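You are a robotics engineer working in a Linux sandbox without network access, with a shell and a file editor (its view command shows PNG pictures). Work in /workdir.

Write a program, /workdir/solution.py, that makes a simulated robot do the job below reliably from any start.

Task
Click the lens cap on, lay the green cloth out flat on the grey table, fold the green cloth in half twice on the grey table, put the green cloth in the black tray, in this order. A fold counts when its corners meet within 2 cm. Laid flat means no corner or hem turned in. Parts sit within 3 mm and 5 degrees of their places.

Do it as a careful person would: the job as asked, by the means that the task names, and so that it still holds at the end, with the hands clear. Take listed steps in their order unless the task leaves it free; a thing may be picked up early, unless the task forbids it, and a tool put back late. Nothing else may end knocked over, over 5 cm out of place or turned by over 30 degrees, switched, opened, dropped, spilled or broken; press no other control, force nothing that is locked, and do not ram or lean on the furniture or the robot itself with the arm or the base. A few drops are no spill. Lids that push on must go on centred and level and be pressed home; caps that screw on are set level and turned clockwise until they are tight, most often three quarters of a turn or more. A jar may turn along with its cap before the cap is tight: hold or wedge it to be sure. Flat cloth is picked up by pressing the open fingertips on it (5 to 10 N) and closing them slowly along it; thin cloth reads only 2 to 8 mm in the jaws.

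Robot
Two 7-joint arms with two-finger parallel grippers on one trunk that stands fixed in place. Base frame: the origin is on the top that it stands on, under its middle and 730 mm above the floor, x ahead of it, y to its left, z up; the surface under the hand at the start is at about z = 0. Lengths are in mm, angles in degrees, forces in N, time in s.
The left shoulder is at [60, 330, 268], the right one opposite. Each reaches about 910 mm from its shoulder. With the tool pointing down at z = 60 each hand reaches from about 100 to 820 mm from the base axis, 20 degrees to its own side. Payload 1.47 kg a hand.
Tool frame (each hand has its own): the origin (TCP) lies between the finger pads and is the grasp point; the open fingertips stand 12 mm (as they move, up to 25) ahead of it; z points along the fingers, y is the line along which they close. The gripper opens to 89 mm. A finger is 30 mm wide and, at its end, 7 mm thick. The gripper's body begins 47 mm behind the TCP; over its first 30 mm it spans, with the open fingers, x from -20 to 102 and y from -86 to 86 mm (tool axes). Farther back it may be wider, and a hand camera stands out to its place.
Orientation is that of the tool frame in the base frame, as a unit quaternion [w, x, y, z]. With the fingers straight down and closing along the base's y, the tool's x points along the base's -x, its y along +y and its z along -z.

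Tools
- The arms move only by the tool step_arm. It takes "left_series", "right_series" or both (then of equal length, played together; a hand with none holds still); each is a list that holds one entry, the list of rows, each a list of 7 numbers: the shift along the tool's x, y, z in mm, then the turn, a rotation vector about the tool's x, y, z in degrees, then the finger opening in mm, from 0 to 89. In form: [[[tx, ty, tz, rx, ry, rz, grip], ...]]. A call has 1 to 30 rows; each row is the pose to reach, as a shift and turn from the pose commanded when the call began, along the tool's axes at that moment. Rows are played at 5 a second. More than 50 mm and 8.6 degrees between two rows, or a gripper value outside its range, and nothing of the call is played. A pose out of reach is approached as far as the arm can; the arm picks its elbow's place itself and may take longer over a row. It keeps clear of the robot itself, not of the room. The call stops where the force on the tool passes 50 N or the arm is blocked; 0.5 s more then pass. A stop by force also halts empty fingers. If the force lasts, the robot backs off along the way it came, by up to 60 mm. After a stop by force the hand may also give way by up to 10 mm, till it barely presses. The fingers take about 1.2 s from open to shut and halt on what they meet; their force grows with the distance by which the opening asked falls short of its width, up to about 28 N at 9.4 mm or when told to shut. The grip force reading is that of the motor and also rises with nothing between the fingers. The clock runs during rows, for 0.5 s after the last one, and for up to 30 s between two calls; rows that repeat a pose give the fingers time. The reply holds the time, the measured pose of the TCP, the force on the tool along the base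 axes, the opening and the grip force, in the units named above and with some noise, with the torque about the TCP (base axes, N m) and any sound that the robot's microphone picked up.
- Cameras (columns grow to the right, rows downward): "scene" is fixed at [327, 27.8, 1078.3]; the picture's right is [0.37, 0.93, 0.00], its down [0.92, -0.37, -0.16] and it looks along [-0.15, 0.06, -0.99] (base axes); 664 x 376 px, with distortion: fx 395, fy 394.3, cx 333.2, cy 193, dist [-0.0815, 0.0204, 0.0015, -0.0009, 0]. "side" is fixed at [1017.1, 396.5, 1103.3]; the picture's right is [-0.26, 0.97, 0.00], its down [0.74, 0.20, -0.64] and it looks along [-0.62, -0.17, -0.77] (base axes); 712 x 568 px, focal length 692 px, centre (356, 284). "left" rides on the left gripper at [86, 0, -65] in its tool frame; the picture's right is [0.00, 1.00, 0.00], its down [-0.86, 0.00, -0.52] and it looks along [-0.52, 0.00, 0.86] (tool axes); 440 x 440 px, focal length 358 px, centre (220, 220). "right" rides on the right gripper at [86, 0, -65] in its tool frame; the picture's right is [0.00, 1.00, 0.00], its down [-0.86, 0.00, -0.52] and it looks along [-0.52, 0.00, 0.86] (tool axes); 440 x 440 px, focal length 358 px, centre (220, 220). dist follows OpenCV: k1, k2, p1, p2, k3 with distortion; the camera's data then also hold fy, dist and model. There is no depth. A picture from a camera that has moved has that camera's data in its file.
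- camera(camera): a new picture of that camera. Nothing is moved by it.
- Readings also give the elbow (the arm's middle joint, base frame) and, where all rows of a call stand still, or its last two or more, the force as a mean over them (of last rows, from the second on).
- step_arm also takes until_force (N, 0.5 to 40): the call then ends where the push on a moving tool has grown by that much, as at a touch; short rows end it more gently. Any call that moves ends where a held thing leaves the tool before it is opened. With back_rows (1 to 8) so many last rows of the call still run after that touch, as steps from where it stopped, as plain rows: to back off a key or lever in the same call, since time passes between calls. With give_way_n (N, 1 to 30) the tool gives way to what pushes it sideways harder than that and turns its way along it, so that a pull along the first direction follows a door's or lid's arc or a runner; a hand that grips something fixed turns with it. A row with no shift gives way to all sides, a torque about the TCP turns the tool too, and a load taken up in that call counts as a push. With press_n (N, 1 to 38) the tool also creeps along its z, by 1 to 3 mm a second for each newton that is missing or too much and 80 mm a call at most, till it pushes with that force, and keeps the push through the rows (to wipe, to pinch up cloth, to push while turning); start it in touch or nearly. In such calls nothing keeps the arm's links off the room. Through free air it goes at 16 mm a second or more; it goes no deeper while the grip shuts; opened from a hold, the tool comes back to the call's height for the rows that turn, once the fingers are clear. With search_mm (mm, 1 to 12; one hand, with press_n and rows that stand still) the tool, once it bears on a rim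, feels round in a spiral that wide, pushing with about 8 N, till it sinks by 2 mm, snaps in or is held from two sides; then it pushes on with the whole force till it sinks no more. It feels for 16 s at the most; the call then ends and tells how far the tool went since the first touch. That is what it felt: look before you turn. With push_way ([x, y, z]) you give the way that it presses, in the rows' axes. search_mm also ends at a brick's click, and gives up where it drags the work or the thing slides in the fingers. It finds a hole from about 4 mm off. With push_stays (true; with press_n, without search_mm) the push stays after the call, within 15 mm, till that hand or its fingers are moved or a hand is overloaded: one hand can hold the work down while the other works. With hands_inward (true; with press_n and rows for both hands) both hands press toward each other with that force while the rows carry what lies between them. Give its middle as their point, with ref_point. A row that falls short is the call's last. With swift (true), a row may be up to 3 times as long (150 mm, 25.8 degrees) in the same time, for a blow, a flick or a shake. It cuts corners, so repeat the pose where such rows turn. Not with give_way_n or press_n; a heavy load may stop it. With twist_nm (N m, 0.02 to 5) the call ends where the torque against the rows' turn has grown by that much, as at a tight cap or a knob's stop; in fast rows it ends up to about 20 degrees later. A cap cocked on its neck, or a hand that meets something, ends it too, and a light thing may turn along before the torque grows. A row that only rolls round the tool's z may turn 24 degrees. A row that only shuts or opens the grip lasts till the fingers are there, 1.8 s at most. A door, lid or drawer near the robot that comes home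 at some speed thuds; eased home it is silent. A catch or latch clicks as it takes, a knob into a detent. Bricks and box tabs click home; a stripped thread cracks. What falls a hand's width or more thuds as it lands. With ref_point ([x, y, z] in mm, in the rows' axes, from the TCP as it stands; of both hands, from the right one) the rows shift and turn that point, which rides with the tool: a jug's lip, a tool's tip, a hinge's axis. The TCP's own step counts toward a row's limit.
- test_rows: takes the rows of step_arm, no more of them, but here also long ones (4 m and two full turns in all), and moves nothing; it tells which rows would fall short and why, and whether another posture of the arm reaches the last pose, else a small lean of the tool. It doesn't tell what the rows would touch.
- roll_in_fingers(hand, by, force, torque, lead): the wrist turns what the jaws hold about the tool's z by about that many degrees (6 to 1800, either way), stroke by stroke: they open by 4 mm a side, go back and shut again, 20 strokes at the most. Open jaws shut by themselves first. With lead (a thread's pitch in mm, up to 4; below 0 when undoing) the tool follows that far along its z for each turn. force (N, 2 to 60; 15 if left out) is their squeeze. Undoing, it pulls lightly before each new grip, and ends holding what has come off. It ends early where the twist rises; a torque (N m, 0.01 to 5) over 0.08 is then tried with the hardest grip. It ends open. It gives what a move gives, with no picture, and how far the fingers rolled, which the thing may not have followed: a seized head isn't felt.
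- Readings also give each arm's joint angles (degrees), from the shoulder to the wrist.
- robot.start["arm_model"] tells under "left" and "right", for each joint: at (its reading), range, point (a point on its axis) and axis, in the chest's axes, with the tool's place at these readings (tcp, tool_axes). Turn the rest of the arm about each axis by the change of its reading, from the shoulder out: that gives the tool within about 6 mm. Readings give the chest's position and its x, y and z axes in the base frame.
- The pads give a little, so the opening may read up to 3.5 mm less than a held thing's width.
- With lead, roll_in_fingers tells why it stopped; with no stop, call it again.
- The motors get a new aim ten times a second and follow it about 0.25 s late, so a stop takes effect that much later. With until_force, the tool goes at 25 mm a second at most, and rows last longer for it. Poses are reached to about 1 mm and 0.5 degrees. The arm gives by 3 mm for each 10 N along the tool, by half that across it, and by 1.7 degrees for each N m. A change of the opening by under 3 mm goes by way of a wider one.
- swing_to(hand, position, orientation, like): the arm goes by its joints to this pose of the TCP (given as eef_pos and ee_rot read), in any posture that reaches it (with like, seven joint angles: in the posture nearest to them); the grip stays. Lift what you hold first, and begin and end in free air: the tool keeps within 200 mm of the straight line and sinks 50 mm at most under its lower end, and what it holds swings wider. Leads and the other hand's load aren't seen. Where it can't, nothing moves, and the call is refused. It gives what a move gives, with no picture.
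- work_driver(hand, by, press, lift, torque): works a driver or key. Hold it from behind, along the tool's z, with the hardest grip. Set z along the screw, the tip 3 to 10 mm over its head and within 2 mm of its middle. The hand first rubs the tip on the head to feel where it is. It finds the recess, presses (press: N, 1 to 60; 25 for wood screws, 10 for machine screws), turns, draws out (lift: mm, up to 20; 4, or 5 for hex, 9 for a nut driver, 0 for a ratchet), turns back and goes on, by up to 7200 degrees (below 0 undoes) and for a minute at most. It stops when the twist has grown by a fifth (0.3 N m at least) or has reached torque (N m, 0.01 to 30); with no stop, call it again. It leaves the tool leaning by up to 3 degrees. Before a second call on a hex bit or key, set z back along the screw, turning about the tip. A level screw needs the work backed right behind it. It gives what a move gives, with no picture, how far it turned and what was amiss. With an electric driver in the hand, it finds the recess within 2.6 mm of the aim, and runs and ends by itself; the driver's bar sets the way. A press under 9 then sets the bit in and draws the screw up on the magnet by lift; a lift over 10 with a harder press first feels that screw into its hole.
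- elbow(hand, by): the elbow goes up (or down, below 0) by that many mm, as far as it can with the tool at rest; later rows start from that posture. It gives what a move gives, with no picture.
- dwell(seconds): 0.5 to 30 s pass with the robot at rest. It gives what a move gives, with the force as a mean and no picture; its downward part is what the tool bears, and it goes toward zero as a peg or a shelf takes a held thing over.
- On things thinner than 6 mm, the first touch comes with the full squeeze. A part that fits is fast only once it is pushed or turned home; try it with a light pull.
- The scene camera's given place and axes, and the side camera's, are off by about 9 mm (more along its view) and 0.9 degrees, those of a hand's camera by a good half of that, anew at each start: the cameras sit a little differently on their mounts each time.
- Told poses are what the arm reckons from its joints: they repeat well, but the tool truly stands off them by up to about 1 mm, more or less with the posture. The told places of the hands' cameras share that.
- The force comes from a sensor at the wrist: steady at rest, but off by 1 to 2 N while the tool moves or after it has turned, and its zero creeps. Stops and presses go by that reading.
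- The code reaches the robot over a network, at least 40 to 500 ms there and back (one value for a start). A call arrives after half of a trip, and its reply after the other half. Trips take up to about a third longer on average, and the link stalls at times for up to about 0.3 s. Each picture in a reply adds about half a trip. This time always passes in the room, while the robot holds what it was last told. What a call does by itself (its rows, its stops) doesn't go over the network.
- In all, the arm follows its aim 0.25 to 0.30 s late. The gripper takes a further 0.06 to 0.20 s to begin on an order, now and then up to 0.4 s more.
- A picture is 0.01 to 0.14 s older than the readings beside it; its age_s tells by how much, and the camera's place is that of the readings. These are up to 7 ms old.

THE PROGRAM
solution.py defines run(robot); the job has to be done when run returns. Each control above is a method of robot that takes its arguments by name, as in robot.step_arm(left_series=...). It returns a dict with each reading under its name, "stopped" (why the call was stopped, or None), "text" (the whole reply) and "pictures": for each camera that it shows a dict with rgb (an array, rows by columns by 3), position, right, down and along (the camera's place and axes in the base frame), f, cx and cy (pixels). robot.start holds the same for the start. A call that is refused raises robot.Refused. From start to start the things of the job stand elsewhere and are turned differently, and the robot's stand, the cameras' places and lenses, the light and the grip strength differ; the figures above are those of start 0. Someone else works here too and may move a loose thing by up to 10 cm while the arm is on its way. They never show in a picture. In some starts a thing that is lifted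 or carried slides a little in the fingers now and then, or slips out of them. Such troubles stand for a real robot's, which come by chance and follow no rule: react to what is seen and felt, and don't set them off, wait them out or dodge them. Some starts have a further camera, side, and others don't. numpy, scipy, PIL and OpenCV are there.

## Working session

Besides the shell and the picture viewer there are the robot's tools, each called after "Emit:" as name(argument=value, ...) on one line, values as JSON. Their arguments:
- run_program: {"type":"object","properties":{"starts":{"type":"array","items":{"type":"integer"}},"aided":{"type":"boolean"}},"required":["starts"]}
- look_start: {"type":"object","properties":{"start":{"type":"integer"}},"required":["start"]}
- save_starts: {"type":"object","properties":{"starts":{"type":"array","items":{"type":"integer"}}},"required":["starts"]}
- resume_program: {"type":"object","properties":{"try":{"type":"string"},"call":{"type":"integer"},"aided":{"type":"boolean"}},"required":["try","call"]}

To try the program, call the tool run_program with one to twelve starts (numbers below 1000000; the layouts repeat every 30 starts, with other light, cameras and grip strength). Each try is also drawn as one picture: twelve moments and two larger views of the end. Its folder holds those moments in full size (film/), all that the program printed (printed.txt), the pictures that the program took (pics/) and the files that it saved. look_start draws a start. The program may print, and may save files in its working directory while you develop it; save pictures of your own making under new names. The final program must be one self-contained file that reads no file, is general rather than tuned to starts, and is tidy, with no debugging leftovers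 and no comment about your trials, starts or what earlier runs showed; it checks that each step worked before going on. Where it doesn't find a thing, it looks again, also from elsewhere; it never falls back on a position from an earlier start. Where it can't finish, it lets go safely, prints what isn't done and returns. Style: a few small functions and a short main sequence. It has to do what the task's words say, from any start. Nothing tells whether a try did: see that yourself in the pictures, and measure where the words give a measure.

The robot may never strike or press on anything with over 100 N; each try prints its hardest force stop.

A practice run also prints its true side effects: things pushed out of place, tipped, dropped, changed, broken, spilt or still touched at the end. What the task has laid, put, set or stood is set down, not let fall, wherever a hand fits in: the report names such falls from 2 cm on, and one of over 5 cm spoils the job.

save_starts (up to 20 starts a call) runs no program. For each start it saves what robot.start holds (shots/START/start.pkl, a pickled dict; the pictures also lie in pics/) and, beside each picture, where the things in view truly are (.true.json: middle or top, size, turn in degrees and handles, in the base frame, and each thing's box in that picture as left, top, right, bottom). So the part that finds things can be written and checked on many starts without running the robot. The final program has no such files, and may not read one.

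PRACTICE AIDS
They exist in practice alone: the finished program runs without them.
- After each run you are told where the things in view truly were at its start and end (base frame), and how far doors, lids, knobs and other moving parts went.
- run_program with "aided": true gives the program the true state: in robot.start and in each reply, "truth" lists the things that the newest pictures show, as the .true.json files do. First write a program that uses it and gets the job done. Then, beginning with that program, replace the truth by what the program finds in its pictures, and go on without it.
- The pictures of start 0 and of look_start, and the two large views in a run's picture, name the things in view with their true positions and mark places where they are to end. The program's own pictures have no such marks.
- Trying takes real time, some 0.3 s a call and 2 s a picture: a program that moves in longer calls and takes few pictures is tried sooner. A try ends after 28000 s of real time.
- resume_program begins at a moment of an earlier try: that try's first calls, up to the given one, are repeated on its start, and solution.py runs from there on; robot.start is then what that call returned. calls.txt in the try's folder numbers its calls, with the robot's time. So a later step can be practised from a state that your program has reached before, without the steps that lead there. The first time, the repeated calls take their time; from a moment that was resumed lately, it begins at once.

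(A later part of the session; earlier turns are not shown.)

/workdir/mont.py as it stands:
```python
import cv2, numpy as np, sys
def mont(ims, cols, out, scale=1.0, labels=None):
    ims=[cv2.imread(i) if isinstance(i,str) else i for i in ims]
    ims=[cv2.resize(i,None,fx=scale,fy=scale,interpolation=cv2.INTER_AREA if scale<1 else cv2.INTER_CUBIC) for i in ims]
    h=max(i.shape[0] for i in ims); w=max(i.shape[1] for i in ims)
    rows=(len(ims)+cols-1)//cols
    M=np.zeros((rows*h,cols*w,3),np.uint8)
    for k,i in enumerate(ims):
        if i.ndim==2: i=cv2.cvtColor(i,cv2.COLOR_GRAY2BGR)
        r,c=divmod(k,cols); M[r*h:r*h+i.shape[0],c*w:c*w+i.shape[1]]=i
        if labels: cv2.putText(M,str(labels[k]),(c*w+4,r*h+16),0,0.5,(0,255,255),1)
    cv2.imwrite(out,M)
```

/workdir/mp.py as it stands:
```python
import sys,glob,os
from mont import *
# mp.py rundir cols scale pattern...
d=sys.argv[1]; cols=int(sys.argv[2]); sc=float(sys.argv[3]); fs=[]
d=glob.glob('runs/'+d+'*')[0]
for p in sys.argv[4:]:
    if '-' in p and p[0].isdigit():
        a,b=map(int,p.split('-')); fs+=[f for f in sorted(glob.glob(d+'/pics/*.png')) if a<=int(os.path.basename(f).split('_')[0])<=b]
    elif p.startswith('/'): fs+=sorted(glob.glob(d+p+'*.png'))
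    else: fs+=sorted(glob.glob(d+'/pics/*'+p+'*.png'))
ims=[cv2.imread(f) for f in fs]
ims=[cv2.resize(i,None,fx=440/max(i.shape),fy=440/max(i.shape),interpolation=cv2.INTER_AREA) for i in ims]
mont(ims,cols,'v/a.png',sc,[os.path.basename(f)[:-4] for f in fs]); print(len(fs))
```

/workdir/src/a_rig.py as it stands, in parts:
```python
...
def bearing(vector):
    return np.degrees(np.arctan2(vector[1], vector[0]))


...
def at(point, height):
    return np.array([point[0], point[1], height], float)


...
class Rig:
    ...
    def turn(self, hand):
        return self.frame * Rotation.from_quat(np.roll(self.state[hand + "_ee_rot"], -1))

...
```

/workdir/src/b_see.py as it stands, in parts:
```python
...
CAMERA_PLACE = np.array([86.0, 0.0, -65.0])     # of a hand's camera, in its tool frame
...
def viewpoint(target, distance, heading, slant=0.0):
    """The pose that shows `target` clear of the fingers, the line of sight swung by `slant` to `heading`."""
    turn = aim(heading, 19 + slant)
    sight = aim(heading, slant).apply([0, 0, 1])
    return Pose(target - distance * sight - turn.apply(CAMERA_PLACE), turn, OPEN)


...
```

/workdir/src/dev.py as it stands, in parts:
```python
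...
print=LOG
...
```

Emit:
run_program(starts=[0,2,3,4,6,11,13,14,15,18,25,28], aided=true)

```text
start 0: the program ran to its end; ended at 50 s after 36 calls; force stops 0; side effects: none; picture: runs/013_start0/film.png
truly, at the start (base frame, mm): camera lens middle [180.0, 265.0, 30.0], turned -104.0 degrees; lens cap middle [254.0, 322.0, 8.0], turned -72.0 degrees; green cloth middle [444.0, 239.0, 26.0], its own corners [[374.0, 211.0, 5.0], [444.0, 259.0, 5.0], [586.0, 252.0, 34.0], [368.0, 276.0, 5.0]], 26% lying open; grey table top [-7.0, 35.0, 0.0], turned 45.0 degrees; cloth tray top [439.0, 202.0, 4.0], turned 44.0 degrees; black tray middle [439.0, 202.0, 15.0], turned 44.0 degrees
truly, at the end (base frame, mm): camera lens middle [177.0, 271.0, 30.0], turned -105.0 degrees; lens cap middle [177.0, 271.0, 61.0], turned -101.0 degrees; green cloth middle [444.0, 239.0, 26.0], its own corners [[374.0, 211.0, 5.0], [444.0, 259.0, 5.0], [586.0, 252.0, 34.0], [368.0, 276.0, 5.0]], 26% lying open; grey table top [-7.0, 35.0, 0.0], turned 45.0 degrees; cloth tray top [439.0, 202.0, 4.0], turned 44.0 degrees; black tray middle [439.0, 202.0, 15.0], turned 44.0 degrees

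start 2: the program ran to its end; ended at 47 s after 36 calls; force stops 0; side effects: none; picture: runs/013_start2/film.png
truly, at the start (base frame, mm): camera lens middle [137.0, 234.0, 30.0], turned 94.0 degrees; lens cap middle [374.0, 422.0, 8.0], turned -143.0 degrees; green cloth middle [446.0, 238.0, 25.0], its own corners [[374.0, 218.0, 5.0], [443.0, 260.0, 5.0], [595.0, 261.0, 5.0], [385.0, 235.0, 5.0]], 25% lying open; cloth tray top [472.0, 227.0, 4.0], turned 45.0 degrees; black tray middle [472.0, 227.0, 15.0], turned 45.0 degrees
truly, at the end (base frame, mm): camera lens middle [136.0, 233.0, 30.0], turned 95.0 degrees; lens cap middle [136.0, 233.0, 60.0], turned 154.0 degrees; green cloth middle [446.0, 238.0, 25.0], its own corners [[374.0, 218.0, 5.0], [443.0, 260.0, 5.0], [595.0, 261.0, 5.0], [385.0, 235.0, 5.0]], 25% lying open; cloth tray top [472.0, 227.0, 4.0], turned 45.0 degrees; black tray middle [472.0, 227.0, 15.0], turned 45.0 degrees

start 3: the program ran to its end; ended at 44 s after 36 calls; force stops 0; side effects: none; picture: runs/013_start3/film.png
truly, at the start (base frame, mm): camera lens middle [186.0, 83.0, 30.0], turned -47.0 degrees; lens cap middle [314.0, 503.0, 8.0], turned -145.0 degrees; green cloth middle [449.0, 235.0, 25.0], its own corners [[372.0, 208.0, 5.0], [446.0, 255.0, 5.0], [590.0, 257.0, 29.0], [398.0, 262.0, 5.0]], 22% lying open; grey table top [-7.0, 35.0, 0.0], turned 45.0 degrees; cloth tray top [438.0, 199.0, 4.0], turned 44.0 degrees; black tray middle [438.0, 199.0, 15.0], turned 44.0 degrees
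truly, at the end (base frame, mm): camera lens middle [186.0, 83.0, 30.0], turned -47.0 degrees; lens cap middle [238.0, -9.0, 8.0], turned -48.0 degrees; green cloth middle [449.0, 235.0, 25.0], its own corners [[372.0, 208.0, 5.0], [446.0, 255.0, 5.0], [590.0, 257.0, 29.0], [398.0, 262.0, 5.0]], 22% lying open; grey table top [-7.0, 35.0, 0.0], turned 45.0 degrees; cloth tray top [438.0, 199.0, 4.0], turned 44.0 degrees; black tray middle [438.0, 199.0, 15.0], turned 44.0 degrees

start 4: the program ran to its end; ended at 46 s after 36 calls; force stops 0; side effects: none; picture: runs/013_start4/film.png
truly, at the start (base frame, mm): camera lens middle [246.0, 433.0, 30.0], turned 69.0 degrees; lens cap middle [188.0, 297.0, 8.0], turned 32.0 degrees; green cloth middle [453.0, 235.0, 29.0], its own corners [[377.0, 220.0, 5.0], [459.0, 240.0, 5.0], [584.0, 263.0, 1.0], [407.0, 258.0, 23.0]], 19% lying open; grey table top [-7.0, 35.0, 0.0], turned 45.0 degrees; cloth tray top [370.0, 137.0, 4.0], turned 52.0 degrees; black tray middle [370.0, 137.0, 15.0], turned 52.0 degrees
truly, at the end (base frame, mm): camera lens middle [246.0, 433.0, 30.0], turned 70.0 degrees; lens cap middle [246.0, 433.0, 60.0], turned 77.0 degrees; green cloth middle [453.0, 235.0, 29.0], its own corners [[377.0, 220.0, 5.0], [459.0, 240.0, 5.0], [584.0, 263.0, 1.0], [407.0, 258.0, 23.0]], 19% lying open; grey table top [-7.0, 35.0, 0.0], turned 45.0 degrees; cloth tray top [370.0, 137.0, 4.0], turned 52.0 degrees; black tray middle [370.0, 137.0, 15.0], turned 52.0 degrees

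start 6: the program ran to its end; ended at 46 s after 36 calls; force stops 0; side effects: none; picture: runs/013_start6/film.png
truly, at the start (base frame, mm): camera lens middle [110.0, 231.0, 30.0], turned -78.0 degrees; lens cap middle [231.0, 375.0, 8.0], turned 38.0 degrees; green cloth middle [444.0, 234.0, 26.0], its own corners [[376.0, 218.0, 5.0], [449.0, 249.0, 5.0], [574.0, 266.0, 1.0], [382.0, 270.0, 5.0]], 21% lying open; grey table top [-7.0, 35.0, 0.0], turned 45.0 degrees; cloth tray top [415.0, 177.0, 4.0], turned 42.0 degrees; black tray middle [415.0, 177.0, 15.0], turned 42.0 degrees
truly, at the end (base frame, mm): camera lens middle [109.0, 232.0, 30.0], turned -78.0 degrees; lens cap middle [112.0, 226.0, 64.0], turned -37.0 degrees; green cloth middle [444.0, 234.0, 26.0], its own corners [[376.0, 218.0, 5.0], [449.0, 249.0, 5.0], [574.0, 266.0, 1.0], [382.0, 270.0, 5.0]], 21% lying open; grey table top [-7.0, 35.0, 0.0], turned 45.0 degrees; cloth tray top [415.0, 177.0, 4.0], turned 42.0 degrees; black tray middle [415.0, 177.0, 15.0], turned 42.0 degrees

start 11: the program ran to its end; ended at 41 s after 36 calls; force stops 0; side effects: none; picture: runs/013_start11/film.png
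truly, at the start (base frame, mm): camera lens middle [366.0, 466.0, 30.0], turned 75.0 degrees; lens cap middle [228.0, 355.0, 8.0], turned 101.0 degrees; green cloth middle [441.0, 233.0, 25.0], its own corners [[374.0, 208.0, 5.0], [456.0, 243.0, 5.0], [574.0, 253.0, 1.0], [365.0, 272.0, 5.0]], 21% lying open; grey table top [-7.0, 35.0, 0.0], turned 45.0 degrees; cloth tray top [421.0, 170.0, 4.0], turned 40.0 degrees; black tray middle [421.0, 170.0, 15.0], turned 40.0 degrees
truly, at the end (base frame, mm): camera lens middle [366.0, 467.0, 30.0], turned 76.0 degrees; lens cap middle [366.0, 467.0, 61.0], turned 123.0 degrees; green cloth middle [441.0, 233.0, 25.0], its own corners [[374.0, 208.0, 5.0], [456.0, 243.0, 5.0], [574.0, 253.0, 1.0], [365.0, 272.0, 5.0]], 21% lying open; grey table top [-7.0, 35.0, 0.0], turned 45.0 degrees; cloth tray top [421.0, 170.0, 4.0], turned 40.0 degrees; black tray middle [421.0, 170.0, 15.0], turned 40.0 degrees

start 13: the program ran to its end; ended at 45 s after 36 calls; force stops 0; side effects: none; picture: runs/013_start13/film.png
truly, at the start (base frame, mm): camera lens middle [189.0, 241.0, 30.0], turned -47.0 degrees; lens cap middle [149.0, 495.0, 8.0], turned -62.0 degrees; green cloth middle [458.0, 230.0, 24.0], its own corners [[376.0, 219.0, 5.0], [451.0, 260.0, 5.0], [592.0, 284.0, 1.0], [503.0, 155.0, 5.0]], 24% lying open; grey table top [-7.0, 35.0, 0.0], turned 45.0 degrees; cloth tray top [393.0, 165.0, 4.0], turned 52.0 degrees; black tray middle [393.0, 165.0, 15.0], turned 52.0 degrees
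truly, at the end (base frame, mm): camera lens middle [189.0, 242.0, 30.0], turned -49.0 degrees; lens cap middle [189.0, 243.0, 61.0], turned -161.0 degrees; green cloth middle [458.0, 230.0, 24.0], its own corners [[376.0, 219.0, 5.0], [451.0, 260.0, 5.0], [592.0, 284.0, 1.0], [503.0, 155.0, 5.0]], 24% lying open; grey table top [-7.0, 35.0, 0.0], turned 45.0 degrees; cloth tray top [393.0, 165.0, 4.0], turned 52.0 degrees; black tray middle [393.0, 165.0, 15.0], turned 52.0 degrees

start 14: the program ran to its end; ended at 46 s after 36 calls; force stops 0; side effects: none; picture: runs/013_start14/film.png
truly, at the start (base frame, mm): camera lens middle [156.0, 454.0, 30.0], turned -100.0 degrees; lens cap middle [158.0, 231.0, 8.0], turned -129.0 degrees; green cloth middle [445.0, 239.0, 25.0], its own corners [[376.0, 218.0, 5.0], [442.0, 260.0, 5.0], [581.0, 233.0, 21.0], [364.0, 297.0, 5.0]], 26% lying open; grey table top [-7.0, 35.0, 0.0], turned 45.0 degrees; cloth tray top [430.0, 210.0, 4.0], turned 36.0 degrees; black tray middle [430.0, 210.0, 15.0], turned 36.0 degrees
truly, at the end (base frame, mm): camera lens middle [154.0, 454.0, 30.0], turned -100.0 degrees; lens cap middle [154.0, 454.0, 60.0], turned -28.0 degrees; green cloth middle [445.0, 239.0, 25.0], its own corners [[376.0, 218.0, 5.0], [442.0, 260.0, 5.0], [581.0, 233.0, 21.0], [364.0, 297.0, 5.0]], 26% lying open; grey table top [-7.0, 35.0, 0.0], turned 45.0 degrees; cloth tray top [430.0, 210.0, 4.0], turned 36.0 degrees; black tray middle [430.0, 210.0, 15.0], turned 36.0 degrees

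start 15: the program ran to its end; ended at 54 s after 36 calls; force stops 0; side effects: none; picture: runs/013_start15/film.png
truly, at the start (base frame, mm): camera lens middle [49.0, 194.0, 30.0], turned -86.0 degrees; lens cap middle [240.0, 444.0, 8.0], turned 15.0 degrees; green cloth middle [452.0, 233.0, 29.0], its own corners [[370.0, 206.0, 5.0], [444.0, 262.0, 5.0], [595.0, 292.0, 1.0], [387.0, 235.0, 58.0]], 20% lying open; grey table top [-7.0, 35.0, 0.0], turned 45.0 degrees; cloth tray top [343.0, 182.0, 4.0], turned 51.0 degrees; black tray middle [343.0, 182.0, 15.0], turned 51.0 degrees
truly, at the end (base frame, mm): camera lens middle [49.0, 194.0, 30.0], turned -87.0 degrees; lens cap middle [49.0, 194.0, 60.0], turned -120.0 degrees; green cloth middle [452.0, 233.0, 29.0], its own corners [[370.0, 206.0, 5.0], [444.0, 262.0, 5.0], [595.0, 292.0, 1.0], [387.0, 235.0, 58.0]], 20% lying open; grey table top [-7.0, 35.0, 0.0], turned 45.0 degrees; cloth tray top [343.0, 182.0, 4.0], turned 51.0 degrees; black tray middle [343.0, 182.0, 15.0], turned 51.0 degrees

start 18: the program ran to its end; ended at 47 s after 36 calls; force stops 0; side effects: none; picture: runs/013_start18/film.png
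truly, at the start (base frame, mm): camera lens middle [231.0, 349.0, 30.0], turned 117.0 degrees; lens cap middle [164.0, 270.0, 8.0], turned 170.0 degrees; green cloth middle [445.0, 243.0, 23.0], its own corners [[374.0, 218.0, 5.0], [447.0, 258.0, 5.0], [586.0, 273.0, 2.0], [368.0, 298.0, 5.0]], 26% lying open; grey table top [-7.0, 35.0, 0.0], turned 45.0 degrees; black tray middle [397.0, 215.0, 15.0], turned 56.0 degrees
truly, at the end (base frame, mm): camera lens middle [231.0, 348.0, 30.0], turned 119.0 degrees; lens cap middle [231.0, 348.0, 60.0], turned -148.0 degrees; green cloth middle [445.0, 243.0, 23.0], its own corners [[374.0, 218.0, 5.0], [447.0, 258.0, 5.0], [586.0, 273.0, 2.0], [368.0, 298.0, 5.0]], 26% lying open; grey table top [-7.0, 35.0, 0.0], turned 45.0 degrees; black tray middle [397.0, 215.0, 15.0], turned 56.0 degrees

start 25: the program ran to its end; ended at 54 s after 36 calls; force stops 0; side effects: none; picture: runs/013_start25/film.png
truly, at the start (base frame, mm): camera lens middle [147.0, 192.0, 30.0], turned -52.0 degrees; lens cap middle [243.0, 460.0, 8.0], turned 150.0 degrees; green cloth middle [447.0, 243.0, 23.0], its own corners [[376.0, 218.0, 5.0], [460.0, 253.0, 5.0], [592.0, 284.0, 32.0], [372.0, 281.0, 5.0]], 26% lying open; grey table top [-7.0, 35.0, 0.0], turned 45.0 degrees; cloth tray top [410.0, 279.0, 4.0], turned 49.0 degrees; black tray middle [410.0, 279.0, 15.0], turned 49.0 degrees
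truly, at the end (base frame, mm): camera lens middle [147.0, 192.0, 30.0], turned -51.0 degrees; lens cap middle [211.0, 399.0, 8.0], turned 158.0 degrees; green cloth middle [447.0, 243.0, 23.0], its own corners [[376.0, 218.0, 5.0], [460.0, 253.0, 5.0], [592.0, 284.0, 32.0], [372.0, 281.0, 5.0]], 26% lying open; grey table top [-7.0, 35.0, 0.0], turned 45.0 degrees; cloth tray top [410.0, 279.0, 4.0], turned 49.0 degrees; black tray middle [410.0, 279.0, 15.0], turned 49.0 degrees

start 28: the program ran to its end; ended at 63 s after 36 calls; force stops 0; side effects: none; picture: runs/013_start28/film.png
truly, at the start (base frame, mm): camera lens middle [233.0, 464.0, 30.0], turned 154.0 degrees; lens cap middle [121.0, 129.0, 8.0], turned 68.0 degrees; green cloth middle [450.0, 235.0, 26.0], its own corners [[374.0, 216.0, 5.0], [446.0, 257.0, 5.0], [588.0, 270.0, 1.0], [388.0, 270.0, 6.0]], 21% lying open; grey table top [-7.0, 35.0, 0.0], turned 45.0 degrees; cloth tray top [411.0, 211.0, 4.0], turned 39.0 degrees; black tray middle [411.0, 211.0, 15.0], turned 39.0 degrees
truly, at the end (base frame, mm): camera lens middle [232.0, 463.0, 30.0], turned 154.0 degrees; lens cap middle [232.0, 463.0, 60.0], turned 179.0 degrees; green cloth middle [450.0, 235.0, 26.0], its own corners [[374.0, 216.0, 5.0], [446.0, 257.0, 5.0], [588.0, 270.0, 1.0], [388.0, 270.0, 6.0]], 21% lying open; grey table top [-7.0, 35.0, 0.0], turned 45.0 degrees; cloth tray top [411.0, 211.0, 4.0], turned 39.0 degrees; black tray middle [411.0, 211.0, 15.0], turned 39.0 degrees
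```

```bash
cd /workdir; sed -n '/^1[3-9] /,$p' runs/013_start4/log.txt | grep -v ' cam ' | cut -c1-700 | sed 's/push_way.*//' ; for s in 0 2 3 6 11 13 14 15 18 25 28; do echo == $s; grep -E '>>|offset|pull|CRASH' runs/013_start$s/log.txt | grep -v '^14 '| cut -c1-200; done
```

```text
14  >> left hand would fall short: row 3 (row 3: joint 4 at its end (1 is at the shoulder); short by 55.0 mm and 19.0 degrees; no clear posture reaches the last pose from here)
# {'stopped': None, 'text': 'left hand would fall short: row 3 (row 3: joint 4 at its end (1 is at the shoulder); short by 55.0 mm and 19.0 degrees; no clear posture reaches the last pose from here)', 'left hand would fall short': 'row 3 (row 3: joint 4 at its end (1 is at the shoulder); short by 55.0 mm and 19.0 degrees; no clear posture reaches the last pose from here)'}
15 [33s t=25.3] left [343.4, 75.9, 29.1] F [-0.6, 1.4, -0.1] T [-0.17, -0.07, 0.02] gap 80.0 0.1 q [14, -19, 0, 174, 0, 50, 0] 
16 [36s t=26.7] left [343.2, 76.1, 28.9] F [0.0, 1.1, -0.3] T [-0.13, 0.01, 0.05] gap 54.5 27.8 q [14, -19, 0, 174, 0, 50, 0] 
17 [38s t=28.1] left [343.6, 75.2, 129.3] F [0.0, 1.3, 0.1] T [-0.18, -0.01, 0.04] gap 54.5 27.7 q [14, -41, 0, 167, 0, 79, 0] 
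19 [44s t=31.1] left [512.4, 122.1, 182.2] F [-0.4, 1.3, -0.6] T [-0.16, -0.02, 0.07] gap 54.5 27.9 q [-9, -20, -19, 142, -5, 82, 5] 
# offset [-0.  0.] 0.0
21 [47s t=32.6] left [481.0, 131.5, 92.8] F [0.1, 1.6, -0.2] T [-0.21, 0.01, 0.09] gap 54.5 27.7 q [-10, -17, -20, 156, -5, 64, 5] 
# seat [481.  131.5  81.9]
23 [51s t=34.2] left [480.5, 131.3, 85.4] F [0.1, 2.0, 0.2] T [-0.2, 0.01, 0.1] gap 54.5 27.4 q [-10, -16, -20, 157, -5, 63, 5] {'press_n': 6, '
# 6 {'name': 'lens cap', 'centre': [246.0, 433.0, 64.0], 'size': [55.0, 55.0, 16.0], 'yaw': 75.0, 'tilt': 0, 'foot_top_z': [56.0, 73.0]} [246.0, 433.0, 30.0]
25 [54s t=35.8] left [481.1, 131.7, 80.9] F [-3.3, 4.5, 16.3] T [-0.23, 0.15, 0.03] gap 54.5 27.3 q [-10, -14, -20, 157, -5, 62, 4] {'press_n': 18, '
25  >> heard: snap
# 18 {'name': 'lens cap', 'centre': [247.0, 433.0, 60.0], 'size': [55.0, 55.0, 16.0], 'yaw': 75.0, 'tilt': 0, 'foot_top_z': [52.0, 68.0]} [246.0, 433.0, 30.0]
27 [58s t=37.4] left [482.7, 131.3, 75.7] F [-5.0, 3.6, 28.1] T [-0.21, 0.17, 0.02] gap 54.5 27.9 q [-9, -13, -20, 157, -5, 60, 4] {'press_n': 34, '
# 34 {'name': 'lens cap', 'centre': [247.0, 433.0, 60.0], 'size': [55.0, 55.0, 16.0], 'yaw': 77.0, 'tilt': 0, 'foot_top_z': [52.0, 68.0]} [247.0, 433.0, 30.0]
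29 [62s t=38.5] left [481.8, 131.7, 76.0] F [1.4, 1.0, 2.3] T [-0.3, 0.0, 0.12] gap 54.5 27.5 q [-10, -14, -20, 157, -5, 60, 4] 
# pull [246.0, 433.0, 60.0] [246.0, 433.0, 30.0] [0.9, 2.0, 2.8]
32 [67s t=41.0] left [481.5, 131.8, 76.0] F [2.1, 1.0, 2.8] T [-0.28, 0.07, 0.09] gap 54.5 27.9 q [-10, -14, -20, 157, -5, 60, 4] {'press_n': 3, '
33 [69s t=42.3] left [480.6, 131.9, 74.3] F [-0.1, 1.1, -0.3] T [-0.13, 0.01, 0.06] gap 79.5 0.1 q [-10, -14, -20, 158, -5, 60, 4] 
34 [70s t=43.5] left [480.4, 131.7, 130.2] F [-0.2, 1.3, -0.2] T [-0.18, -0.01, 0.07] gap 79.5 0.0 q [-10, -23, -18, 154, -6, 73, 6] 
35 [72s t=45.3] left [512.9, 123.7, 181.0] F [-0.1, 1.0, 0.1] T [-0.13, -0.02, 0.05] gap 79.5 0.1 q [-10, -20, -18, 142, -5, 82, 6] 
== 0
# offset [2.9 3.4] 4.5
# pull [177.0, 271.0, 65.0] [177.0, 271.0, 30.0] [1.2, 0.0, -0.8]
== 2
# offset [-0.6 -1.4] 1.5
27  >> heard: snap
# pull [136.0, 234.0, 60.0] [136.0, 234.0, 30.0] [0.6, -0.3, -2.8]
== 3
10  >> left hand out of reach, approached as far as the arm can: row 7 (row 7: the arm would meet the other arm; short by 19.0 mm and 3.0 degrees)
19  >> left hand out of reach, approached as far as the arm can: row 14 (row 14: the arm would meet the other arm; short by 18.0 mm and 3.0 degrees)
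# offset [-1.2 -2.7] 3.0
21  >> left hand out of reach, approached as far as the arm can: row 3 (row 3: the arm would meet the other arm; short by 19.0 mm and 0.0 degrees)
23  >> left hand out of reach, approached as far as the arm can: row 1 (row 1: the arm would meet the robot's body; short by 0.0 mm and 0.0 degrees)
25  >> left hand out of reach, approached as far as the arm can: row 1 (row 1: the arm would meet the robot's body; short by 0.0 mm and 0.0 degrees)
27  >> left hand out of reach, approached as far as the arm can: row 1 (row 1: the arm would meet the robot's body; short by 0.0 mm and 0.0 degrees)
# pull [188.0, 79.0, 97.0] [186.0, 83.0, 30.0] [0.5, -0.3, 0.5]
35  >> left hand out of reach, approached as far as the arm can: row 2 (row 2: the arm would meet the other arm; short by 20.0 mm and 0.0 degrees)
== 6
# offset [-0.1  1.5] 1.4999999999999998
21  >> the left upper arm leant on something, up to 49 N | stopped in row 3 (left hand): the arm was blocked (upper arm on something outside); the commanded pose is now the measured one
# pull [112.0, 227.0, 65.0] [109.0, 232.0, 30.0] [-1.2, 0.5, 0.8]
34  >> the left upper arm leant on something, up to 67 N | stopped in row 2 (left hand): the arm was blocked (upper arm on something outside); the commanded pose is now the measured one
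35  >> the left upper arm leant on something, up to 15 N
== 11
# offset [2.8 1. ] 3.0
# pull [369.0, 468.0, 64.0] [366.0, 467.0, 30.0] [0.0, -0.9, 7.7]
== 13
# offset [ 1.6 -2.6] 2.9999999999999996
# pull [190.0, 242.0, 66.0] [189.0, 242.0, 30.0] [3.2, -1.9, 3.9]
== 14
# offset [2.4 1.9] 3.0
27  >> heard: snap
# pull [155.0, 454.0, 62.0] [154.0, 454.0, 32.0] [-0.4, 0.1, -3.4]
== 15
# offset [0. 0.] 0.0
27  >> heard: snap
# pull [50.0, 194.0, 61.0] [49.0, 194.0, 31.0] [-0.5, 0.3, -3.6]
== 18
# offset [ 2.2 -2. ] 3.0000000000000004
27  >> heard: snap
# pull [231.0, 348.0, 60.0] [231.0, 348.0, 30.0] [-4.6, -1.1, -4.1]
== 25
# offset [ 0. -0.] 0.0
# pull [211.0, 399.0, 8.0] [148.0, 192.0, 30.0] [1.9, 1.9, 9.5]
32  >> stopped in row 3 (left hand): the held thing left the tool; the commanded pose is now the measured one
== 28
# offset [-0. -0.] 0.0
25  >> heard: snap
# pull [232.0, 463.0, 60.0] [232.0, 463.0, 30.0] [0.2, 0.4, -3.4]
```

```bash
cd /workdir && for s in 6 3 25 15 28; do echo == $s; grep -E '\] left' runs/013_start$s/log.txt | sed -E 's/\[[0-9]+s (t=[0-9.]+)\] left/\1/; s/ F .* gap/ g/; s/\{.*//' | sed -n '4,14p' | tr -d ' ' ; done; python3 mp.py 013_start6 7 0.6 0-999
```

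```text
== 6
7t=16.7[420.2,-39.7,510.3]g88.80.1q[20,-42,-8,109,4,96,-31]
9t=19.1[439.7,-95.5,250.0]g88.80.0q[13,-6,2,119,0,93,0]
10t=21.4[231.2,55.1,180.7]g88.80.1q[42,-46,20,159,9,90,-13]
12t=24.7[456.9,85.8,136.8]g88.80.1q[-4,-23,-11,154,-4,74,4]
15t=26.7[429.1,101.9,28.3]g80.00.1q[-3,-10,-13,166,-3,49,2]
16t=28.1[429.1,101.9,28.4]g54.827.2q[-3,-10,-13,166,-3,49,2]
17t=29.3[429.2,101.3,129.9]g54.827.9q[-4,-30,-10,160,-4,75,4]
19t=32.5[230.9,53.2,181.9]g54.827.9q[41,-46,20,159,9,90,-13]
21t=33.9[239.3,80.2,127.5]g54.827.8q[43,-48,21,169,12,83,-13]
23t=35.5[239.4,80.0,120.1]g54.827.7q[43,-47,21,170,12,81,-13]
25t=37.0[239.6,80.0,96.2]g54.828.4q[43,-43,23,172,13,75,-13]
== 3
7t=16.8[420.6,-40.3,510.1]g88.70.0q[20,-42,-8,109,4,97,-31]
9t=18.9[441.2,-95.3,250.9]g88.70.1q[13,-6,2,119,0,92,0]
10t=21.1[197.1,-110.5,185.8]g88.70.1q[34,-7,24,130,2,82,-2]
12t=24.7[609.4,129.7,136.0]g88.70.1q[-13,3,-22,128,1,74,-1]
15t=26.1[578.8,134.0,28.5]g79.60.0q[-13,12,-20,139,5,55,-4]
16t=27.5[578.9,134.0,28.7]g54.728.5q[-13,12,-21,139,5,54,-4]
17t=28.7[578.6,133.4,130.5]g54.727.8q[-13,-3,-21,135,-1,72,1]
19t=32.3[196.6,-109.0,179.5]g54.727.9q[33,-7,26,131,2,81,-2]
21t=33.6[189.8,-76.7,112.7]g54.728.1q[35,-6,28,142,3,68,-3]
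23t=34.8[189.9,-76.5,111.3]g54.728.2q[42,-5,20,142,2,68,-2]
25t=35.8[190.1,-76.5,109.3]g54.727.7q[42,-5,20,142,2,68,-2]
== 25
7t=18.1[420.7,-40.4,510.9]g88.90.0q[20,-42,-8,109,4,96,-31]
9t=21.0[440.3,-94.4,249.8]g88.90.1q[13,-6,2,119,0,93,0]
10t=23.2[231.9,-0.3,179.7]g88.90.2q[36,-32,20,151,8,84,-9]
12t=27.6[529.6,149.1,138.2]g88.90.1q[-14,-14,-21,145,-4,73,4]
15t=29.7[498.9,154.0,28.0]g80.10.1q[-13,-1,-22,156,-1,50,0]
16t=31.8[499.1,153.7,28.4]g40.00.6q[-13,-1,-22,156,-1,50,0]
17t=33.2[497.2,152.7,129.6]g40.00.1q[-15,-20,-20,152,-6,72,6]
19t=37.3[232.3,-0.4,181.6]g40.00.1q[37,-32,19,151,7,85,-9]
21t=39.1[240.7,30.3,92.5]g40.00.1q[38,-28,21,165,9,67,-8]
23t=41.1[240.4,29.4,88.1]g40.31.8q[38,-27,22,165,9,66,-9]
25t=43.2[240.3,29.1,87.7]g41.13.7q[38,-27,21,165,9,66,-9]
== 15
7t=17.6[419.5,-39.6,510.6]g88.90.1q[20,-42,-8,109,4,96,-31]
9t=20.1[440.5,-94.5,249.3]g88.90.1q[13,-6,2,119,0,93,0]
10t=23.2[145.5,81.2,181.5]g88.90.1q[59,-43,33,155,15,89,-20]
12t=28.7[516.0,136.3,137.1]g88.90.0q[-13,-16,-19,147,-4,73,4]
15t=30.5[484.2,144.7,28.1]g79.60.1q[-13,-3,-20,158,-2,50,1]
16t=32.2[484.4,144.9,28.4]g54.827.8q[-13,-3,-20,158,-2,50,1]
17t=34.3[484.2,143.8,130.0]g54.827.8q[-14,-22,-18,153,-6,73,6]
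19t=39.0[146.9,81.0,180.2]g54.827.6q[60,-43,32,155,14,89,-18]
21t=40.5[171.8,101.2,93.0]g54.828.1q[63,-41,36,169,20,73,-19]
23t=42.2[171.6,100.9,86.4]g54.828.0q[62,-39,37,170,20,71,-19]
25t=44.0[171.0,100.3,82.9]g54.327.9q[62,-38,37,170,20,70,-19]
== 28
7t=19.2[420.4,-39.7,510.3]g88.80.0q[20,-42,-8,109,4,96,-31]
9t=22.4[440.9,-95.5,250.4]g88.80.0q[13,-6,2,119,0,92,0]
10t=25.7[525.7,158.9,181.5]g88.80.0q[-14,-19,-23,142,-6,82,6]
12t=30.6[161.1,-23.7,136.5]g88.80.2q[42,-18,30,147,7,74,-7]
15t=33.4[175.4,4.9,28.8]g79.50.1q[41,-4,33,159,3,50,-2]
16t=35.1[175.4,4.9,28.9]g54.928.1q[41,-4,33,159,4,50,-3]
17t=36.7[177.3,4.5,129.4]g54.928.1q[46,-24,27,154,9,73,-10]
19t=41.6[525.4,159.4,182.1]g54.928.2q[-13,-20,-23,142,-6,82,6]
21t=43.8[494.1,162.6,92.6]g54.928.1q[-14,-16,-24,155,-6,64,6]
23t=46.2[493.8,162.4,84.6]g54.928.1q[-14,-14,-25,155,-6,63,5]
25t=48.6[494.8,162.6,79.8]g54.927.8q[-13,-13,-25,155,-5,62,5]
17
```

View /workdir/v/a.png

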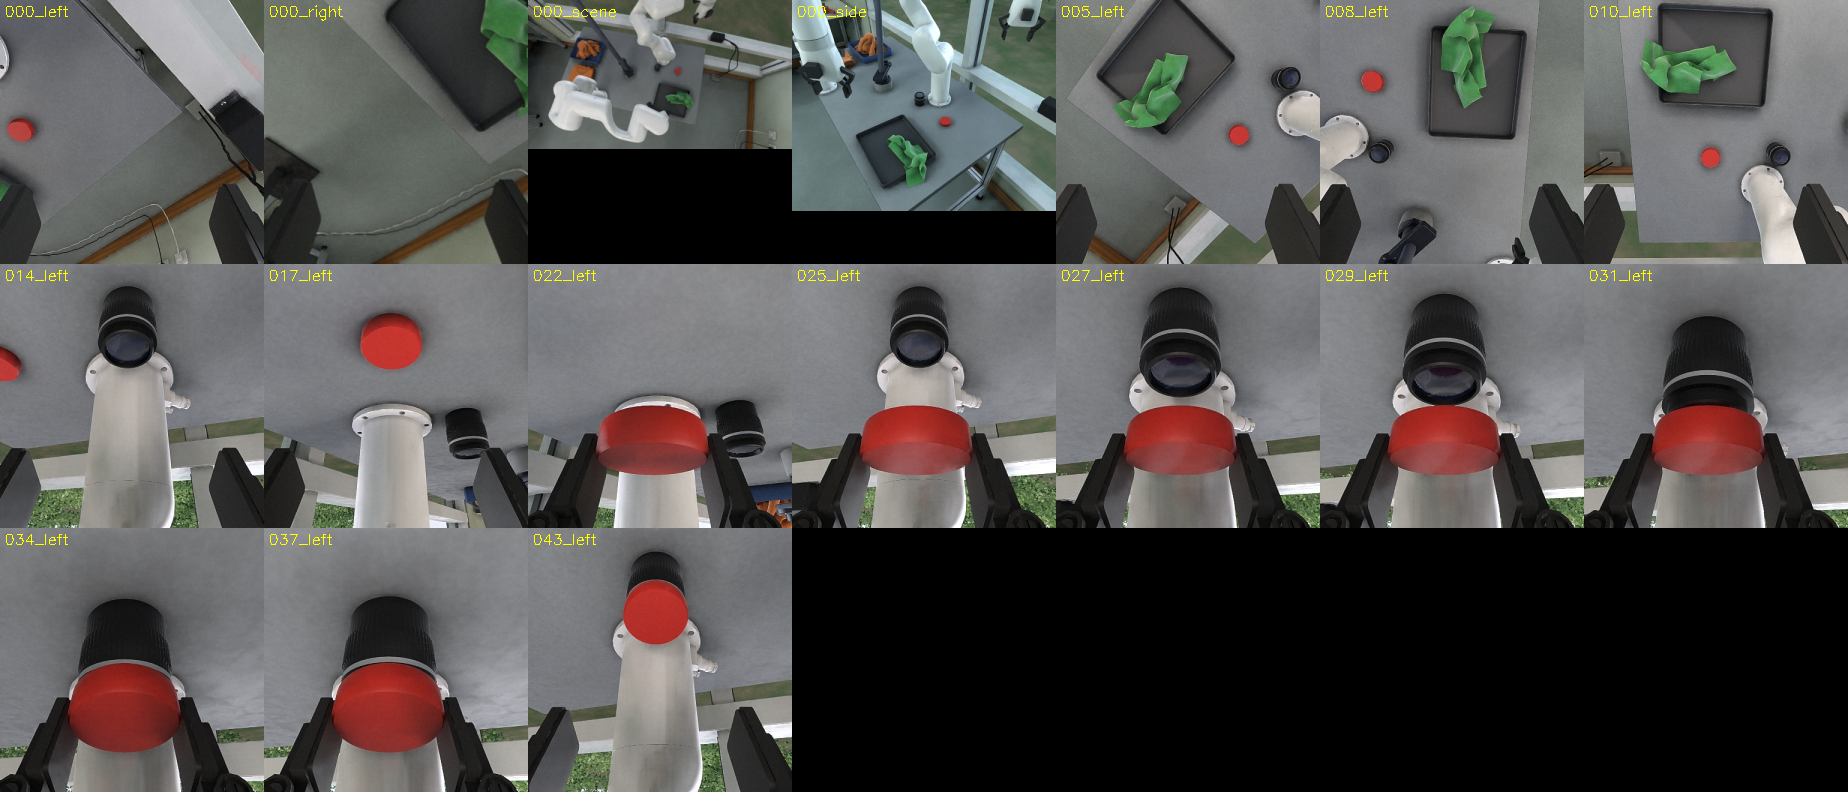

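```bash
cd /workdir && cat > tl.py <<'E'
import pickle,cv2,numpy as np,glob,sys,re
exec(open('src/a_rig.py').read()); exec(open('src/b_see.py').read())
from mont import mont
np.set_printoptions(precision=2,suppress=True,linewidth=200)
F=Rotation.from_euler('z',-45,degrees=True)
def load(f):
    p,T,S=pickle.load(open(f,'rb')); p['rgb']=cv2.imdecode(p['rgb'],1); return p,T,S
def starts(run): return sorted((int(d.split('start')[1]) for d in glob.glob(f'runs/{run}_*')))
E
python3 - <<'E'
from tl import *
for f in sorted(glob.glob('runs/013_start25/p*.pkl'))[:6]:
    p,T,S=load(f); print(f[-14:],S['t'],T['lens cap']['centre'],T['camera lens'])
# covariance study
def cam(pose,e):
    R=pose.turn*Rotation.from_rotvec(e[3:],degrees=True); return pose.place+pose.turn.apply(CAMERA_PLACE+e[:3]),R
def seen(pose,e,P):
    c,R=cam(pose,e); d=pose.turn.apply(R.inv().apply(P-c)); c0,_=cam(pose,np.zeros(6)); return (c0+d*(P[2]-c0[2])/d[2])[:2]
def J(pose,P): return np.array([(seen(pose,np.eye(6)[k]*0.01,P)-P[:2])/0.01 for k in range(6)]).T
V=lambda x,y,h,d,s=0: viewpoint(np.array([x,y,0.]),d,h,s)
sv=V(420,-150,-90,580)
sets={'rot':[V(420,-100,-140,600),V(420,-100,0,600),sv],'abc':[V(330,-120,-135,560),V(540,-20,-20,480),sv],'abc2':[V(520,-100,-150,560),V(350,-50,0,520),sv],
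'abcd':[V(330,-120,-150,560),V(560,-20,10,450),V(520,-100,-130,400),sv]}
for n,vs in sets.items():
  for near in (0,1,2):
    o=[]
    for cap in ([407,48],[563,34],[455,245],[177,6],[307,75]):
        P=at(cap,16); b=bearing(P[:2]-(276,191)); v2=vs+[[],[viewpoint(P,200,b,-44)],[viewpoint(P,200,b-25,-44),viewpoint(P,200,b+25,-44)]][near]
        A=np.vstack([np.c_[J(v,P),np.eye(2)] for v in v2])/0.7
        C=np.linalg.inv(A.T@A+np.diag([1/3**2]*3+[1/0.3**2]*3+[0,0]))[:6,:6]
        o.append(max(np.sqrt(np.diag(J(sv,at(q,2))@C@J(sv,at(q,2)).T)).max() for q in ([320,-160],[620,-160],[450,-300])))
    print(n,near,np.array(o))
E
```

```text
/p004_left.pkl 9.2 [243.0, 460.0, 8.0] {'name': 'camera lens', 'centre': [147.0, 192.0, 30.0], 'size': [56.0, 56.0, 60.0], 'yaw': -52.0, 'tilt': 0, 'foot_top_z': [0.0, 60.0]}
/p006_left.pkl 14.3 [243.0, 460.0, 8.0] {'name': 'camera lens', 'centre': [147.0, 192.0, 30.0], 'size': [56.0, 56.0, 60.0], 'yaw': -52.0, 'tilt': 0, 'foot_top_z': [0.0, 60.0]}
/p008_left.pkl 18.1 [243.0, 460.0, 8.0] {'name': 'camera lens', 'centre': [147.0, 192.0, 30.0], 'size': [56.0, 56.0, 60.0], 'yaw': -52.0, 'tilt': 0, 'foot_top_z': [0.0, 60.0]}
/p011_left.pkl 23.2 [243.0, 460.0, 8.0] {'name': 'camera lens', 'centre': [147.0, 192.0, 30.0], 'size': [56.0, 56.0, 60.0], 'yaw': -52.0, 'tilt': 0, 'foot_top_z': [0.0, 60.0]}
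/p013_left.pkl 27.6 [243.0, 460.0, 8.0] {'name': 'camera lens', 'centre': [147.0, 192.0, 30.0], 'size': [56.0, 56.0, 60.0], 'yaw': -52.0, 'tilt': 0, 'foot_top_z': [0.0, 60.0]}
/p018_left.pkl 33.2 [211.0, 399.0, 8.0] {'name': 'camera lens', 'centre': [147.0, 192.0, 30.0], 'size': [56.0, 56.0, 60.0], 'yaw': -52.0, 'tilt': 0, 'foot_top_z': [0.0, 60.0]}
rot 0 [1.13 1.13 1.14 1.16 1.13]
rot 1 [1.06 1.1  1.04 0.98 1.05]
rot 2 [0.96 0.88 0.78 0.88 0.93]
abc 0 [1.7  1.65 1.57 1.69 1.69]
abc 1 [1.59 1.58 1.41 1.44 1.49]
abc 2 [1.58 1.4  1.21 1.26 1.44]
abc2 0 [1.16 1.13 1.15 1.16 1.15]
abc2 1 [1.07 1.01 0.99 1.09 1.12]
abc2 2 [0.96 0.86 0.75 1.   0.99]
abcd 0 [1.17 1.24 1.1  1.21 1.16]
abcd 1 [1.09 1.23 0.94 0.83 0.95]
abcd 2 [1.05 1.18 0.78 0.76 0.89]
```

```bash
cd /workdir && python3 - <<'E'
from tl import *
ims=[]
for s,n in ((2,22),(3,13),(18,22),(28,22),(13,11),(4,36)):
    p,T,S=load(f'runs/013_start{s}/p{n:03d}_left.pkl'); ims.append(p['rgb'][0:380,70:370,::-1].copy())
mont(ims,3,'v/a.png',1.7)
E
```

```text
(no output)
```

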